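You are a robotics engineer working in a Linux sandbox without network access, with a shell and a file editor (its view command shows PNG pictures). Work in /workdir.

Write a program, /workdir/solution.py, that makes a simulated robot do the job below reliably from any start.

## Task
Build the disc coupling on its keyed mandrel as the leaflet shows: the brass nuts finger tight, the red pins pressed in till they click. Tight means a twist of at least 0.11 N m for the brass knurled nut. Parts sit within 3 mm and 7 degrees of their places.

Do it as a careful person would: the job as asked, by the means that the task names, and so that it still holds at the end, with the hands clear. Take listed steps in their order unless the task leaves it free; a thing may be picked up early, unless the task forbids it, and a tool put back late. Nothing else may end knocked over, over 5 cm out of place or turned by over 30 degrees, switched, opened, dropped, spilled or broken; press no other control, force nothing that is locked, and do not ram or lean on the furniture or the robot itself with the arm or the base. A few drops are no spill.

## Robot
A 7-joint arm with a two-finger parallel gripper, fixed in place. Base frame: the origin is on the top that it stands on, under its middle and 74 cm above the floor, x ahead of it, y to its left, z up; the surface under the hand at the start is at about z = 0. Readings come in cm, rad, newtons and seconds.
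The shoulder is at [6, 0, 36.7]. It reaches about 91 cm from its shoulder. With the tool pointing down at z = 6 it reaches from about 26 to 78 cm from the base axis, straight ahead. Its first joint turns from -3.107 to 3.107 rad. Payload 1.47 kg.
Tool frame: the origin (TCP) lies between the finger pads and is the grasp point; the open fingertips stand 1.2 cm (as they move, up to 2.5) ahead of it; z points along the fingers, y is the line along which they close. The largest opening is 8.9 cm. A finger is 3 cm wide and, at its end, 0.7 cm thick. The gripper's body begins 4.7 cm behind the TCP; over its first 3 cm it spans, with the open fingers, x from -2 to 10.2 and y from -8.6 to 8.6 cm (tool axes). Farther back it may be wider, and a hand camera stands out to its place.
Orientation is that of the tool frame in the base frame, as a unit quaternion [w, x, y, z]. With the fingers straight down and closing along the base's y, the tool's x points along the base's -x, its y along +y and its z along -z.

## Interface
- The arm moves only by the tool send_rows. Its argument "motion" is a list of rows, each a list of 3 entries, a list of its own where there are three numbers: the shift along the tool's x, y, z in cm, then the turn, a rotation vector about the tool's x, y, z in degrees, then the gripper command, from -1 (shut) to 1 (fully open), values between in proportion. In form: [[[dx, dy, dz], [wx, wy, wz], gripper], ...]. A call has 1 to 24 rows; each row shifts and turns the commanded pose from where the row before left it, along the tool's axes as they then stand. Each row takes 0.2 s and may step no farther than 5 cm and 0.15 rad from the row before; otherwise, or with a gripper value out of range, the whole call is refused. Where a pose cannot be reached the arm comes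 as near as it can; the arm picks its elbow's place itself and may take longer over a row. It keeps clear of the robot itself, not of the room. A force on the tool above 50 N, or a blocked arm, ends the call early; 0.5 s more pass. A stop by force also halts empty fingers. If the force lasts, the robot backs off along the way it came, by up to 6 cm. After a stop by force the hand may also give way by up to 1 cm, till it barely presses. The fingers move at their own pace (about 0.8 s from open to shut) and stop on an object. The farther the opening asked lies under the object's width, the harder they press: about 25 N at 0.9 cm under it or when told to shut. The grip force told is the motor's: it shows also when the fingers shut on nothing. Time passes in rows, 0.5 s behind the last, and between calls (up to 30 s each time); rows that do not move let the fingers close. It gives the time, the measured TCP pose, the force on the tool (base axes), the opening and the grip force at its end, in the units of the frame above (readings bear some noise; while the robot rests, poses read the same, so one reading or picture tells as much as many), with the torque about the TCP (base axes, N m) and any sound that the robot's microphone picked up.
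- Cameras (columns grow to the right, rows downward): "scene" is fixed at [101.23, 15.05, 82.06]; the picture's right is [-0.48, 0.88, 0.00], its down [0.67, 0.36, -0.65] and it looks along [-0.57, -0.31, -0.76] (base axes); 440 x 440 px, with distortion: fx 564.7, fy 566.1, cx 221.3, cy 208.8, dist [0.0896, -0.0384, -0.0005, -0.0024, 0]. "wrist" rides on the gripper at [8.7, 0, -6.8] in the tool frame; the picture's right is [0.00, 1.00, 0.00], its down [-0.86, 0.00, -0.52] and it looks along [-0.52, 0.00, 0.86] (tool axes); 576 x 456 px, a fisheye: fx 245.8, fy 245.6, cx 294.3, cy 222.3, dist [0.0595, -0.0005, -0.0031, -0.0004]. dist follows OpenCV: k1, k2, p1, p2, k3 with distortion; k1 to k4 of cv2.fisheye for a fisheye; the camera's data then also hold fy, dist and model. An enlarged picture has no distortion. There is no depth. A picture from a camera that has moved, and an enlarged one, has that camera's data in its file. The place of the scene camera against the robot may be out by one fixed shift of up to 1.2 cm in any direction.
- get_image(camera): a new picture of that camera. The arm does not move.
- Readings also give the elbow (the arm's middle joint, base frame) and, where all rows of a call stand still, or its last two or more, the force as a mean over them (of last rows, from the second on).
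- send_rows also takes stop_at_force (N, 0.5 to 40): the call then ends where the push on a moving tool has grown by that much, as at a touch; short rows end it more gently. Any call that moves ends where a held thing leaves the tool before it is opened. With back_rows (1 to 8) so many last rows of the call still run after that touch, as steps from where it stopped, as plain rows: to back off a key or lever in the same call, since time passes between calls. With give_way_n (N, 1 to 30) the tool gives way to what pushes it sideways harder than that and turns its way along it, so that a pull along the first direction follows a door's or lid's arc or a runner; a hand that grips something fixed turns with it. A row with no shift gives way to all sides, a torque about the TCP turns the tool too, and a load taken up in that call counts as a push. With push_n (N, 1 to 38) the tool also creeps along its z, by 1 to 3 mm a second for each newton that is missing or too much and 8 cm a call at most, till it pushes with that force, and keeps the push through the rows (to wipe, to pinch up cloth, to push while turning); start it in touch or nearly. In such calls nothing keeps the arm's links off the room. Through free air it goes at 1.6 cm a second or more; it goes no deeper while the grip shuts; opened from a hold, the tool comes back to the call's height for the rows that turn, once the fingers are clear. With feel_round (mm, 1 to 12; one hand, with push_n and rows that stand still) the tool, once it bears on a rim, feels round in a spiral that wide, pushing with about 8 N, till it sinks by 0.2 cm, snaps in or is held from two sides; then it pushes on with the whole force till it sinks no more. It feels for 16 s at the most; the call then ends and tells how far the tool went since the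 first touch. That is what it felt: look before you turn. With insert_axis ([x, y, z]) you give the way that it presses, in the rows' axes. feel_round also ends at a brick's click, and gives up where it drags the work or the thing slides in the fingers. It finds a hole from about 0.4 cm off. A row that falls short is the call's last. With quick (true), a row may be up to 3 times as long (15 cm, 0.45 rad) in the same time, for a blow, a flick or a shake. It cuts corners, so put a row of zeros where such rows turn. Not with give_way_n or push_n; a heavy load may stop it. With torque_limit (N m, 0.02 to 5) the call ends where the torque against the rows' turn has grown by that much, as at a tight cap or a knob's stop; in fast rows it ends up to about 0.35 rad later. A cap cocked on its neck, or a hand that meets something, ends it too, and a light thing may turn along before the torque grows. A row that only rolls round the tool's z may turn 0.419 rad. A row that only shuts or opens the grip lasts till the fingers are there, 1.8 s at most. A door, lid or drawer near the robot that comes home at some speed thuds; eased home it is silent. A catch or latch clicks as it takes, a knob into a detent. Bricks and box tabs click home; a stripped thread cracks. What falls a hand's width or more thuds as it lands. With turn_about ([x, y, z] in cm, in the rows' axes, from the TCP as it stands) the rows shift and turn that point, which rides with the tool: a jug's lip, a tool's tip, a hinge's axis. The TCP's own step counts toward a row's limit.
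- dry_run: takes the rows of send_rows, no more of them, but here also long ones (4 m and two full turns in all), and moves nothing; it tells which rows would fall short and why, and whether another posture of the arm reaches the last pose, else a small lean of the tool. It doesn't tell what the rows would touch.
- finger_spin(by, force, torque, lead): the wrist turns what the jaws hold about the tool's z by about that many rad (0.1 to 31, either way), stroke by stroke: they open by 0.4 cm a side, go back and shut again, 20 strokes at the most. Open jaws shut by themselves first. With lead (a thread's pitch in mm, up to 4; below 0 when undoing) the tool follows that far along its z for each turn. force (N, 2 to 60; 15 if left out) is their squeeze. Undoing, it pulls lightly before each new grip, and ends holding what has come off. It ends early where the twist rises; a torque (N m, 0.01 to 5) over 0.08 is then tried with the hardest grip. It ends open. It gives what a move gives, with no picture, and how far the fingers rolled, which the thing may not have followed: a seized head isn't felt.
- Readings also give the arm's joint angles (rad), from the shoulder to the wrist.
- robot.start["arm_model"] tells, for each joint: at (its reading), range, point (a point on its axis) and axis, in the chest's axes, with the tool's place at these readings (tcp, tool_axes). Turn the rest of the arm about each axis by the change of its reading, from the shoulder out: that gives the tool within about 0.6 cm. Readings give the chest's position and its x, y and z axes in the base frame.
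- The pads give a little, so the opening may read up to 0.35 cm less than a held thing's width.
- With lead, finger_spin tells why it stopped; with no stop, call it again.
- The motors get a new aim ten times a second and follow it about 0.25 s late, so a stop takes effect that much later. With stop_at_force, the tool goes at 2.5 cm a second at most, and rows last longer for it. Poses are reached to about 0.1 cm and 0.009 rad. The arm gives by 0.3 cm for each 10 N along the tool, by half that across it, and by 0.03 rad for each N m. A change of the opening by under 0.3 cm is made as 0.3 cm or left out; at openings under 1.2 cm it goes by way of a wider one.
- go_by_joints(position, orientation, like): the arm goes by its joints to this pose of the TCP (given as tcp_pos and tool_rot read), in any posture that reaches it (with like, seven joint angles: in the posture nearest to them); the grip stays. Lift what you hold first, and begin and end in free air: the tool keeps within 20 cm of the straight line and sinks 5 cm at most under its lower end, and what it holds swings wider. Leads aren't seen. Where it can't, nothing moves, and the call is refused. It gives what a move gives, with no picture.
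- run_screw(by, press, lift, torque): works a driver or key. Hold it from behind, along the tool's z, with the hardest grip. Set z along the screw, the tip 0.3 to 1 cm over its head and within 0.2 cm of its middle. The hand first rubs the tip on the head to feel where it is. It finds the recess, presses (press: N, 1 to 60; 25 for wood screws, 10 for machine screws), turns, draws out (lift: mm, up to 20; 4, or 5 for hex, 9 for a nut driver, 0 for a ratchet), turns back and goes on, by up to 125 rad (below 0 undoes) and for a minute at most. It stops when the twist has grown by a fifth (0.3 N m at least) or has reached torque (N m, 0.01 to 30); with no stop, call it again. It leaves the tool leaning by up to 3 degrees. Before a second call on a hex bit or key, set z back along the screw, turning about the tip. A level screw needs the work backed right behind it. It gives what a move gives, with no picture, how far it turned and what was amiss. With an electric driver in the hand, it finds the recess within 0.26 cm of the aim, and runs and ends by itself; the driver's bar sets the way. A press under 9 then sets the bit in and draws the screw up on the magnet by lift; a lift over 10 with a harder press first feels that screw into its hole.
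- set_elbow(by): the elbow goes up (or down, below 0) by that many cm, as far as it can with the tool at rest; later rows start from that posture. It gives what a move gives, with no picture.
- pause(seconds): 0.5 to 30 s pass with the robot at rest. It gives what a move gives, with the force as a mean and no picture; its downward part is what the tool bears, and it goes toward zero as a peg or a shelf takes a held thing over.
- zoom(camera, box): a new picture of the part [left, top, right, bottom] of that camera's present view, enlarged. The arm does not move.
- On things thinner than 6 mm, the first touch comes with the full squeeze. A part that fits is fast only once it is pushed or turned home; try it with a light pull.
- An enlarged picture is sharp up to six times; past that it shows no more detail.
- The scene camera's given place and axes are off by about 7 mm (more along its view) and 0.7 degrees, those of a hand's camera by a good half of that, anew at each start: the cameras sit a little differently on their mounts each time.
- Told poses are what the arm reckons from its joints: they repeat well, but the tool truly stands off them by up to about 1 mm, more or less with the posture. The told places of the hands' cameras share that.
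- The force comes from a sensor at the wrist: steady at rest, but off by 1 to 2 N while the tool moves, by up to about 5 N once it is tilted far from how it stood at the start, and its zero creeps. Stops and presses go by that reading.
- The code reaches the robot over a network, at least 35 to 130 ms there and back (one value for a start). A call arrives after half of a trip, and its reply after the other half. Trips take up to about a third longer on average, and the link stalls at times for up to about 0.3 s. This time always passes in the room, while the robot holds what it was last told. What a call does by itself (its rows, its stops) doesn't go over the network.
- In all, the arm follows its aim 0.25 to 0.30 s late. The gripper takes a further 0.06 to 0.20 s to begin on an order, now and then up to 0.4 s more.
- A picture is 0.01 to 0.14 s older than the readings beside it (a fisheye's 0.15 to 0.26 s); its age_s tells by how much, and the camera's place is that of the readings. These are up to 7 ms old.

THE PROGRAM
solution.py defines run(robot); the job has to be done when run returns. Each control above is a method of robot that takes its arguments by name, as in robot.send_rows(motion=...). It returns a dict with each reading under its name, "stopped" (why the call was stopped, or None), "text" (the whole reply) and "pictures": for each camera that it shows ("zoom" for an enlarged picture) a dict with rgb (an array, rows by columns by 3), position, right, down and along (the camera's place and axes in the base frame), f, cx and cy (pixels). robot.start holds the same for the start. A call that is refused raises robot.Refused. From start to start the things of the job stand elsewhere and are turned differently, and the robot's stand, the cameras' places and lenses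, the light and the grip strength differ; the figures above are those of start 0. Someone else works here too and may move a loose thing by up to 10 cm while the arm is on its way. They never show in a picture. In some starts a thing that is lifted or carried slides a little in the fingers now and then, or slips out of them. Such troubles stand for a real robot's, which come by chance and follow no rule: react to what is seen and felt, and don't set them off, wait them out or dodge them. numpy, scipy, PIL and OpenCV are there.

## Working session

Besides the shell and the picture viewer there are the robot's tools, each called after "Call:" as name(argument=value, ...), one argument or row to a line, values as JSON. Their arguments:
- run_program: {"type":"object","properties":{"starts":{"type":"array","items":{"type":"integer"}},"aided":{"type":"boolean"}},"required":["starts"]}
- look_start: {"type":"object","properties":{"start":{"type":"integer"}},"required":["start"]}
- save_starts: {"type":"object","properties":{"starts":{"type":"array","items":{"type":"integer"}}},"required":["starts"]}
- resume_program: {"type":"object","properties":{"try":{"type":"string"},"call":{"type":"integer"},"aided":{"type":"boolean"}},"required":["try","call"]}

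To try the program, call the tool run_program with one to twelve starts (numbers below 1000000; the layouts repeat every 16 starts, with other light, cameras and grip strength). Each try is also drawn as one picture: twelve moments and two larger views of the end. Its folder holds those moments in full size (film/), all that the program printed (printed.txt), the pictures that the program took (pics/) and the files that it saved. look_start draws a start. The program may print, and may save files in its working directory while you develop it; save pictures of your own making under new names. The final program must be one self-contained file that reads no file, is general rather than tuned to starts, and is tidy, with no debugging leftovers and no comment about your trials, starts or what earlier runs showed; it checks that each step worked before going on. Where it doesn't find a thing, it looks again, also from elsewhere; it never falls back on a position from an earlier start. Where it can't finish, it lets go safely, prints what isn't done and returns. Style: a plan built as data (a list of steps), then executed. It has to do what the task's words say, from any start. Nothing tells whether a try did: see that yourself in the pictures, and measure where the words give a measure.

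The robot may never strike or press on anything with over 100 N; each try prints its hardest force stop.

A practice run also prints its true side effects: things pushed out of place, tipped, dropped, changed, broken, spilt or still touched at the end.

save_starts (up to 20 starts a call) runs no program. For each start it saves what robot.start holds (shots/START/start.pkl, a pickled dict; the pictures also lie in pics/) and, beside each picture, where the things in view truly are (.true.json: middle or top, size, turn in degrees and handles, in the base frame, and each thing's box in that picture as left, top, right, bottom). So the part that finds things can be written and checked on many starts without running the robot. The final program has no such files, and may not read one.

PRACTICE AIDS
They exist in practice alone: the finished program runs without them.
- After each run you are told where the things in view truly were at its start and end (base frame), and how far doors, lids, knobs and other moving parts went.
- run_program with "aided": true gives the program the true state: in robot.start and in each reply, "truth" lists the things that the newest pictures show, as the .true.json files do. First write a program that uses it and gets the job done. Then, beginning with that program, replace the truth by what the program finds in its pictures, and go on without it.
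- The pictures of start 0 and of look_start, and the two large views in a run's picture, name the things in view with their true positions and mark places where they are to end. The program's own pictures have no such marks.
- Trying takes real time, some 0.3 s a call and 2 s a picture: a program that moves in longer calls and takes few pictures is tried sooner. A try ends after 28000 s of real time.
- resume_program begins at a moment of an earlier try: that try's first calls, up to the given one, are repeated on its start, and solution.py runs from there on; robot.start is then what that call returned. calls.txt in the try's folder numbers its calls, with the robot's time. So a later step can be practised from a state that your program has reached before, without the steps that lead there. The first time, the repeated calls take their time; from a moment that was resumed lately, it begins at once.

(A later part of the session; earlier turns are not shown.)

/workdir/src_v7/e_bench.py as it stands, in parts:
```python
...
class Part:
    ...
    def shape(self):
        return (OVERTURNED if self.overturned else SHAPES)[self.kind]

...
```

```bash
cd /workdir && sed -n 2214,2559p solution.py
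```

```text
    def stand_up(self):
        """Lets a hanging hub touch the bench, then draws it along and down onto its foot."""
        arm, width, points = self.arm, self.hold.width, self.dangle()
        forward, angles = -np.sign(self.held[0, 2]), np.linspace(0, np.pi / 2, 10)
        heights = np.array([apply(turn(y=-forward * a), points)[:, 2].max() for a in angles])
        ahead = 1.3 * angles[1] * (np.cumsum(heights) - heights[0]) - 5
        path = [shift(forward * x, 0, z + tip_depth(width)) @ hand_down(0)
                for x, z in zip(ahead, heights)]
        lane = np.array([(forward * x, y, 0.2) for x in range(-7, 8) for y in range(-4, 5)])
        planner = self.planner()
        moves = planner.free_places(arm.pose[:3, 3])
        costs = [k / 60 + 5 * (planner.wide.headroom(apply(move, lane), 0.8) < 0)
                 for k, move in enumerate(moves)]
        ways = planner.rank(moves @ path[-1], [(width, width + 0.6)] * len(moves), costs)
        start = self.go_to_any((moves[k] @ path[0], joints) for k, _, joints in ways)
        self.check_grip()
        self.descend(raised(start, -1), force=3)
        excess, unloaded = np.clip((arm.pose - start)[2, 3], -1, 1), arm.force
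        arm.jaws(arm.opening - 0.2)
        for pose, angle in zip(path[1:], angles[1:]):
            arm.glide(raised(start @ inverse(path[0]) @ pose, excess * np.cos(angle)), 0.4,
                      stop_at_force=10)
            if np.linalg.norm(arm.force - unloaded) > 20:
                break
        self.let_go()
        self.rise()
        raise Missing("the hub has been stood up and has to be found anew")

    def relocate(self, part):
        """Moves a part to where it is easier to take; tells whether it has any grasp."""
        planner, found = self.planner([part]), []
        for ways in (grasps, skew_grasps, low_grasps) if part.kind in WAIST else (grasps,):
            found += [(cost, index, joints, ways) for cost, index, _, joints
                      in islice(self.options(part, planner, ways=ways), 1)]
            if found and found[0][0] < 8:
                break
        if found:
            self.pick(part, *min(found, key=lambda way: way[0])[1:])
            self.set_down()
        return bool(found)

    def sweep(self, part):
        """Pushes a part that has no grasp into the open, if there is a way to."""
        planner, ways = self.planner([part]), pushes(part, yaw_of(self.bench.mandrel.pose))
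        costs = [way.cost + self.distrust(way) + planner.crowding(part, way.pose) for way in ways]
        for index, _, joints in planner.rank([way.pose for way in ways], [(0,)] * len(ways), costs):
            start = self.reach_for(part, pushes, index, joints).pose
            self.arm.glide(frame(push_stroke(part, start)) @ start, 0.3, stop_at_force=5)
            self.rise()
            raise Missing(f"the {part.kind} has been pushed aside and has to be found anew")

    def free_up(self, part):
        """Makes room round a part that has no grasp; tells whether anything could be moved."""
        near = [other for other in self.bench.loose
                if other.kind in JOINTS and 0 < gap(other.pose, part.pose) < 9]
        if any(self.options(part, self.planner([part, *near]))) and any(map(self.relocate, near)):
            return True
        self.sweep(part)
        return False

    def make_room(self):
        """Moves away the small parts that could hardly be reached once the stack stands."""
        if self.bench.lacking():
            self.look_again()
        plate = self.bench.mandrel.pose
        stack = [Part(kind, nominal_seat(kind, slot, plate))
                 for kind, joint in JOINTS.items() for slot in range(len(joint.angles))]
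        for part in sorted(self.bench.loose, key=lambda part: -gap(part.pose, plate)):
            if part.kind in WAIST and gap(part.pose, plate) < 13:
                movable = [other for other in self.bench.loose if other.kind in JOINTS]
                if next(self.options(part, self.planner(movable, stack)), [np.inf])[0] > 4:
                    self.relocate(part)

    def deliveries(self, part, slot, held, width, planner):
        """Yields (cost, turn, joints) for the ways to bring a held part to its seat."""
        place = raised(self.bench.seat(part.kind, slot), release_height(part))
        turns = like_turns(part.kind)
        for index, cost, joints in planner.rank(
                [place @ like @ inverse(held) for like in turns],
                [(width, width + 0.6)] * len(turns), [0] * len(turns)):
            yield cost, turns[index], joints

    def holds_to_fit(self, part, slot):
        """Yields (cost, part, index, joints) for good grasps that also serve to fit the part."""
        planner, best = self.planner([part]), 6.0
        for cost, index, hold, joints in islice(self.options(part, planner, True), 12):
            if cost > best - 0.3:
                return
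            held = inverse(hold.pose) @ part.pose
            cost += next(self.deliveries(part, slot, held, hold.width, planner), [np.inf])[0]
            if cost < best:
                best = cost
                yield cost, part, index, joints

    def fetch(self, kind):
        """Picks up a part, moving things first if need be; returns the slot that it can go to."""
        for _ in range(8):
            parts = [part for part in self.bench.loose if part.kind == kind]
            parts = [part for part in parts if part.slot is not None] or parts
            if not parts:
                raise Missing(f"no {kind} is to be seen")
            with suppress(Unreachable):
                for slot in self.bench.free_slots(kind, self.arm.model.shoulder):
                    holds = [hold for part in parts for hold in self.holds_to_fit(part, slot)]
                    if holds:
                        self.pick(*min(holds, key=lambda hold: hold[0])[1:])
                        return slot
                if not any(map(self.relocate, parts)) and not any(map(self.free_up, parts)):
                    break
        self.bench.mirages += [part.pose for part in parts]
        raise Missing(f"no {kind} can be taken hold of")


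# ---------------------------------------------------------------- building

TWIST_AIMED_AT, LEAST_TWIST, THREAD_PITCH_MM = 0.16, 0.125, 1.0
LAST_TURN, LONGEST_SPIN = 8, 14
PRESS_FORCES = (24, 32, 40)
# How high a pin that has wedged in its hole may stand, and how far lean, to be pressed in.
PIN_WEDGED = (1.9, 8 * DEG)
FEELERS = [(0, 0), (0, 0), *(polar(radius, k * np.pi / 3 + radius * 5)
                            for radius in (0.15, 0.3) for k in range(6))]


class Builder(Handler):
    """Fits and fastens the parts."""

    def aim(self, kind, slot):
        """Brings the held part over its seat; returns the pose that it is to take there."""
        guides, entry = self.bench.guides(kind), JOINTS[kind].entry
        place = self.bench.seat(kind, slot)
        ways = self.deliveries(self.load, slot, self.held, self.hold.width, self.planner())
        tool = inverse(self.held)
        pose = self.go_to_any((place @ like @ tool, joints) for _, like, joints in ways)
        like = inverse(place) @ pose @ self.held
        self.check_load()
        shots = [self.sight(guides)]
        goal = self.bench.seat(kind, slot, self.fit_stack(guides, shots)) @ like
        if not self.arm.glide(raised(goal, entry + 1) @ inverse(self.held), 0.5, stop_at_force=4):
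            self.check_grip()
            raise Setback(f"the {kind} met something on its way down")
        self.check_load()
        shots.append(self.sight(guides))
        return self.bench.seat(kind, slot, self.fit_stack(guides, shots)) @ like

    def insert(self, kind, slot):
        """Lowers the held part along its guide, feeling round if it catches on the top."""
        arm, entry, release = self.arm, JOINTS[kind].entry, release_height(self.load)
        goal, bottom = self.aim(kind, slot), release - 0.15
        for offset in FEELERS:
            seated = shift(*offset) @ goal @ inverse(self.held)
            for height in (0.6, 0.25):
                arm.glide(raised(seated, entry + height), step=0.3)
            arm.glide(raised(seated, max(entry - 1.3, bottom)), 0.12, stop_at_force=9)
            if not arm.reply["stopped"] and entry - 1.3 > bottom:
                arm.glide(raised(seated, bottom), 0.25, stop_at_force=9)
            if kind not in WAIST:
                self.check_load()
            height = (arm.pose @ self.held - goal)[2, 3]
            if height < release + 0.25:
                return
            arm.glide(raised(arm.pose, entry + 1 - height), step=0.4)
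            self.check_load()
        raise Setback(f"the {kind} does not go on")

    def spin(self, angle):
        """Turns the nut between the fingers; returns the twist at which it stopped, or zero."""
        text = self.arm.command("finger_spin", by=angle, force=15, torque=TWIST_AIMED_AT,
                                lead=THREAD_PITCH_MM)["text"]
        self.arm.aimed, self.arm.grip = self.arm.pose, 2 * self.arm.opening / MAX_OPENING - 1
        slipped = re.search(r"strokes slip, at about (\d+\.\d+)", text)
        return float(slipped[1]) if slipped else TWIST_AIMED_AT * ("rose to the torque" in text)

    def put_on(self, kind):
        """Takes a part to a slot and leaves it there; a nut is started on its thread."""
        slot = self.fetch(kind)
        part = self.load
        with suppress(Missing):
            self.insert(kind, slot)
            if kind == "brass nut" and self.arm.pose[2, 2] < -0.998:
                self.spin(2 * np.pi)
        self.let_go()
        part.slot, part.pose = slot, raised(self.bench.seat(kind, slot), JOINTS[kind].release)
        self.bench.built.append(part)
        allowed = PIN_WEDGED if kind == "red pin" else (JOINTS[kind].release + 0.35,)
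        if not self.is_seated(part, *allowed):
            self.bench.loose.append(self.bench.built.pop())
            raise Setback(f"the {kind} has not gone all the way on")
        if kind not in ("brass nut", "red pin"):
            part.pose = self.bench.seat(kind, slot)
        return part

    def place(self, kind, number):
        """Sees to it that so many parts of a kind are on the stack; returns the last one.

        A part that can only get to another slot than the one that is due is stood there and
        taken anew.
        """
        if sum(part.kind == kind for part in self.bench.built) < number:
            due = self.bench.free_slots(kind, self.arm.model.shoulder)[0]
            if self.put_on(kind).slot != due:
                self.bench.loose.append(self.bench.built.pop())
                self.put_on(kind)
        return self.bench.built[-1]

    def hover(self, part, height, openings):
        """Brings the upright hand over a built part.

        Returns the tool pose that has the fingertips `height` above the part's seat.
        """
        self.rise()
        self.arm.jaws(openings[0])
        place = self.bench.seat(part.kind, part.slot)
        holds = [shift(z=height + tip_depth(openings[-1])) @ hand_down(heading)
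                 for heading in np.arange(0, 360, 30) * DEG]
        ways = self.planner([part]).rank([place @ hold for hold in holds], [openings] * len(holds),
                                         [0] * len(holds))
        hold = inverse(place) @ self.go_to_any((place @ holds[k], joints) for k, _, joints in ways)
        guides = self.bench.guides(part.kind)
        base = self.fit_stack(guides, [self.sight(guides)])
        return self.bench.seat(part.kind, part.slot, base) @ hold

    def tighten(self, number):
        """Runs a nut down its stud till the twist shows that it is tight.

        The last turn gets a spin of its own, as a spin only feels a twist that rises within it.
        """
        arm, nut = self.arm, self.place("brass nut", number)
        home, height = self.hover(nut, 0.55, (2.6, 2 * RADIUS[nut.kind])), self.bench.height_of(nut)
        if not self.descend(raised(home, height)):
            raise Setback("the fingers met something over the nut")
        free_run = 2 * np.pi * 10 * height / THREAD_PITCH_MM - LAST_TURN
        count = int(np.ceil((free_run - 1) / LONGEST_SPIN))
        for angle in [*(free_run / count for _ in range(count)), LONGEST_SPIN]:
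            twist_reached = self.spin(angle)
            if twist_reached or arm.reply["stopped"]:
                break
            follow = max((home - arm.pose)[2, 3] + 0.05, -0.4)
            arm.glide(raised(arm.pose, follow), 0.2, stop_at_force=5)
        arm.jaws(2.6)
        tight = (twist_reached >= LEAST_TWIST
                 or any(map(arm.meets_twist, (TWIST_AIMED_AT, LEAST_TWIST))))
        if not (self.is_seated(nut, 0.3) and tight):
            raise Setback("the nut is not tight")
        nut.pose = self.bench.seat(nut.kind, nut.slot)

    def press(self, number):
        """Presses a pin in with the shut fingers, harder each time, till it clicks."""
        arm, pin = self.arm, self.place("red pin", number)
        home = self.hover(pin, PIN_LENGTH, (0,))
        if not self.descend(raised(home, 2.1)):
            raise Setback("the fingers met something over the pin")
        for force in PRESS_FORCES:
            arm.glide(raised(home, 0.3), 0.15, stop_at_force=6)
            arm.glide(raised(arm.aimed, -2.5), 0.11, stop_at_force=force)
            clicked = bool(arm.reply.get("heard"))
            arm.glide(raised(home, 2.1), 0.4)
            if clicked:
                break
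        if not self.is_seated(pin, 0.35 if clicked else 0.2):
            raise Setback("the pin has not clicked home")
        pin.pose = self.bench.seat(pin.kind, pin.slot)

    def centre(self):
        """Turns the coupling by its boss to the middle of the key's play."""
        arm, top = self.arm, self.bench.guides("red pin")
        for _ in range(3):
            home = self.hover(top[0], 2.3, (4.8, 3.8))
            play = self.bench.play(self.fit_stack(top, [self.sight(top)]))
            if abs(play) < 1.5 * DEG:
                return
            if not self.descend(home):
                raise Setback("the fingers met something over the hub")
            arm.jaws(0)
            arm.glide(arm.aimed @ turn(z=play))
            arm.jaws(4.8)
        raise Setback("the coupling stays turned against the key")

    def recover(self, setback):
        """Frees the hand; looks round anew if a part is lost or a hub's keyway is in doubt."""
        in_doubt = isinstance(setback, Missing) or self.load and self.load.kind in FLANGES
        try:
            if self.load:
                self.check_grip()
                self.set_down()
        except Missing:
            in_doubt = True
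        if in_doubt:
            self.look_again()

    def withdraw(self):
        """Puts down whatever the hand still holds, right below it if need be, and clears off."""
        with suppress(Setback):
            if self.load:
                self.set_down()
        with suppress(Setback):
            if self.load:
                lowest = apply(self.arm.pose, self.riders())[:, 2].min()
                self.descend(raised(self.arm.pose, -lowest), force=3)
                self.let_go()
            self.rise(extra=6)


# ---------------------------------------------------------------- the plan

Step = namedtuple("Step", "name action arguments")
TRIES = 9
PLAN = [
    Step("survey the bench", Builder.survey, ()),
    Step("make room round the mandrel", Builder.make_room, ()),
    Step("fit the studded hub", Builder.place, ("studded hub", 1)),
    *(Step(f"fit spacer bush {n}", Builder.place, ("spacer bush", n)) for n in (1, 2, 3)),
    Step("fit the flex ring", Builder.place, ("flex ring", 1)),
    *(step for n in (1, 2, 3) for step in (
        Step(f"start brass nut {n}", Builder.place, ("brass nut", n)),
        Step(f"tighten brass nut {n}", Builder.tighten, (n,)))),
    Step("fit the drilled hub", Builder.place, ("drilled hub", 1)),
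    *(step for n in (1, 2, 3) for step in (
        Step(f"insert red pin {n}", Builder.place, ("red pin", n)),
        Step(f"press red pin {n}", Builder.press, (n,)))),
    Step("centre the coupling on the key", Builder.centre, ())]


def attempt(builder, step):
    """Carries a step out, recovering from setbacks; tells whether it worked."""
    setback = None
    for _ in range(TRIES):
        try:
            if setback:
                builder.recover(setback)
            step.action(builder, *step.arguments)
            return True
        except (Setback, ValueError, cv2.error) as new:  # the last two: an unusable picture
            print(f"{step.name}: {new}")
            setback = new
    return False


def run(robot):
    builder = Builder(robot)
    for index, step in enumerate(PLAN):
        if not attempt(builder, step):
            print("Not done:", ", ".join(step.name for step in PLAN[index:]))
            break
    builder.withdraw()
```

```bash
cd /workdir && R=runs/043_start3021; ls $R/pics | grep png | tr '\n' ' ' | cut -c1-2600; echo; python - <<'E'
import cv2, glob, numpy as np, os
R='/workdir/runs/043_start3021/pics/'
names=[os.path.basename(f) for f in sorted(glob.glob(R+'*.png'))]
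sel=[n for n in names if 300<=int(n[:3])<=392][:20]
print(sel)
t=[]
for n in sel:
    im=cv2.imread(R+n); s=380/max(im.shape[:2]); im=cv2.resize(im,None,fx=s,fy=s,interpolation=cv2.INTER_AREA)
    c=np.zeros((380,380,3),np.uint8); c[:im.shape[0],:im.shape[1]]=im
    cv2.putText(c,n[:3],(4,18),0,0.6,(0,255,255),2); t.append(c)
while len(t)%4: t.append(np.zeros_like(t[0]))
cv2.imwrite('/tmp/m3021.png',np.vstack([np.hstack(t[i:i+4]) for i in range(0,len(t),4)]))
E
```

```text
000_scene.png 000_wrist.png 006_zoom.png 010_wrist.png 011_zoom.png 015_wrist.png 016_zoom.png 019_wrist.png 020_zoom.png 024_wrist.png 025_zoom.png 028_wrist.png 029_zoom.png 034_wrist.png 035_zoom.png 040_zoom.png 045_zoom.png 052_zoom.png 058_zoom.png 083_zoom.png 097_zoom.png 098_zoom.png 1004_zoom.png 102_zoom.png 103_zoom.png 110_zoom.png 115_zoom.png 122_zoom.png 135_zoom.png 136_zoom.png 139_zoom.png 140_zoom.png 149_zoom.png 154_zoom.png 167_zoom.png 168_zoom.png 171_zoom.png 172_zoom.png 181_zoom.png 187_zoom.png 199_zoom.png 200_zoom.png 203_zoom.png 204_zoom.png 213_zoom.png 217_zoom.png 230_zoom.png 231_zoom.png 235_zoom.png 236_zoom.png 241_zoom.png 245_zoom.png 251_zoom.png 264_zoom.png 265_zoom.png 268_zoom.png 269_zoom.png 278_zoom.png 283_zoom.png 297_zoom.png 301_zoom.png 312_zoom.png 313_zoom.png 316_zoom.png 317_zoom.png 326_zoom.png 333_zoom.png 347_zoom.png 352_zoom.png 364_zoom.png 365_zoom.png 368_zoom.png 369_zoom.png 378_zoom.png 382_zoom.png 386_zoom.png 391_zoom.png 397_wrist.png 398_zoom.png 401_wrist.png 402_zoom.png 407_wrist.png 408_zoom.png 411_wrist.png 412_zoom.png 415_wrist.png 416_zoom.png 419_wrist.png 420_zoom.png 423_zoom.png 427_zoom.png 433_zoom.png 438_wrist.png 439_zoom.png 442_wrist.png 443_zoom.png 446_wrist.png 447_zoom.png 450_wrist.png 451_zoom.png 454_wrist.png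 455_zoom.png 460_zoom.png 464_zoom.png 469_zoom.png 475_wrist.png 476_zoom.png 479_wrist.png 480_zoom.png 485_wrist.png 486_zoom.png 489_wrist.png 490_zoom.png 493_wrist.png 494_zoom.png 497_wrist.png 498_zoom.png 501_zoom.png 505_zoom.png 510_zoom.png 516_wrist.png 517_zoom.png 520_wrist.png 521_zoom.png 524_wrist.png 525_zoom.png 528_wrist.png 529_zoom.png 532_wrist.png 533_zoom.png 537_zoom.png 541_zoom.png 547_zoom.png 552_wrist.png 553_zoom.png 556_wrist.png 557_zoom.png 561_wrist.png 562_zoom.png 565_wrist.png 566_zoom.png 569_wrist.png 570_zoom.png 573_wrist.png 574_zoom.png 578_zoom.png 582_zoom.png 587_zoom.png 592_wrist.png 593_zoom.png 596_wrist.png 597_zoom.png 600_wrist.png 601_zoom.png 604_wrist.png 605_zoom.png 608_wrist.png 609_zoom.png 614_zoom.png 618_zoom.png 623_zoom.png 628_wrist.png 629_zoom.png 632_wrist.png 633_zoom.png 637_wrist.png 638_zoom.png 641_wrist.png 642_zoom.png 645_wrist.png 646_zoom.png 649_wrist.png 650_zoom.png 654_zoom.png 658_zoom.png 663_zoom.png 668_wrist.png 669_zoom.png 672_wrist.png 673_zoom.png 676_wrist.png 677_zoom.png 680_wrist.png 681_zoom.png 684_wrist.png 685_zoom.png 690_zoom.png 694_zoom.png 699_zoom.png 704_wrist.png 705_zoom.png 708_wrist.png 709_zoom.png 713_wrist.png 714_zoom.png 717_wrist

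['301_zoom.png', '312_zoom.png', '313_zoom.png', '316_zoom.png', '317_zoom.png', '326_zoom.png', '333_zoom.png', '347_zoom.png', '352_zoom.png', '364_zoom.png', '365_zoom.png', '368_zoom.png', '369_zoom.png', '378_zoom.png', '382_zoom.png', '386_zoom.png', '391_zoom.png']
```

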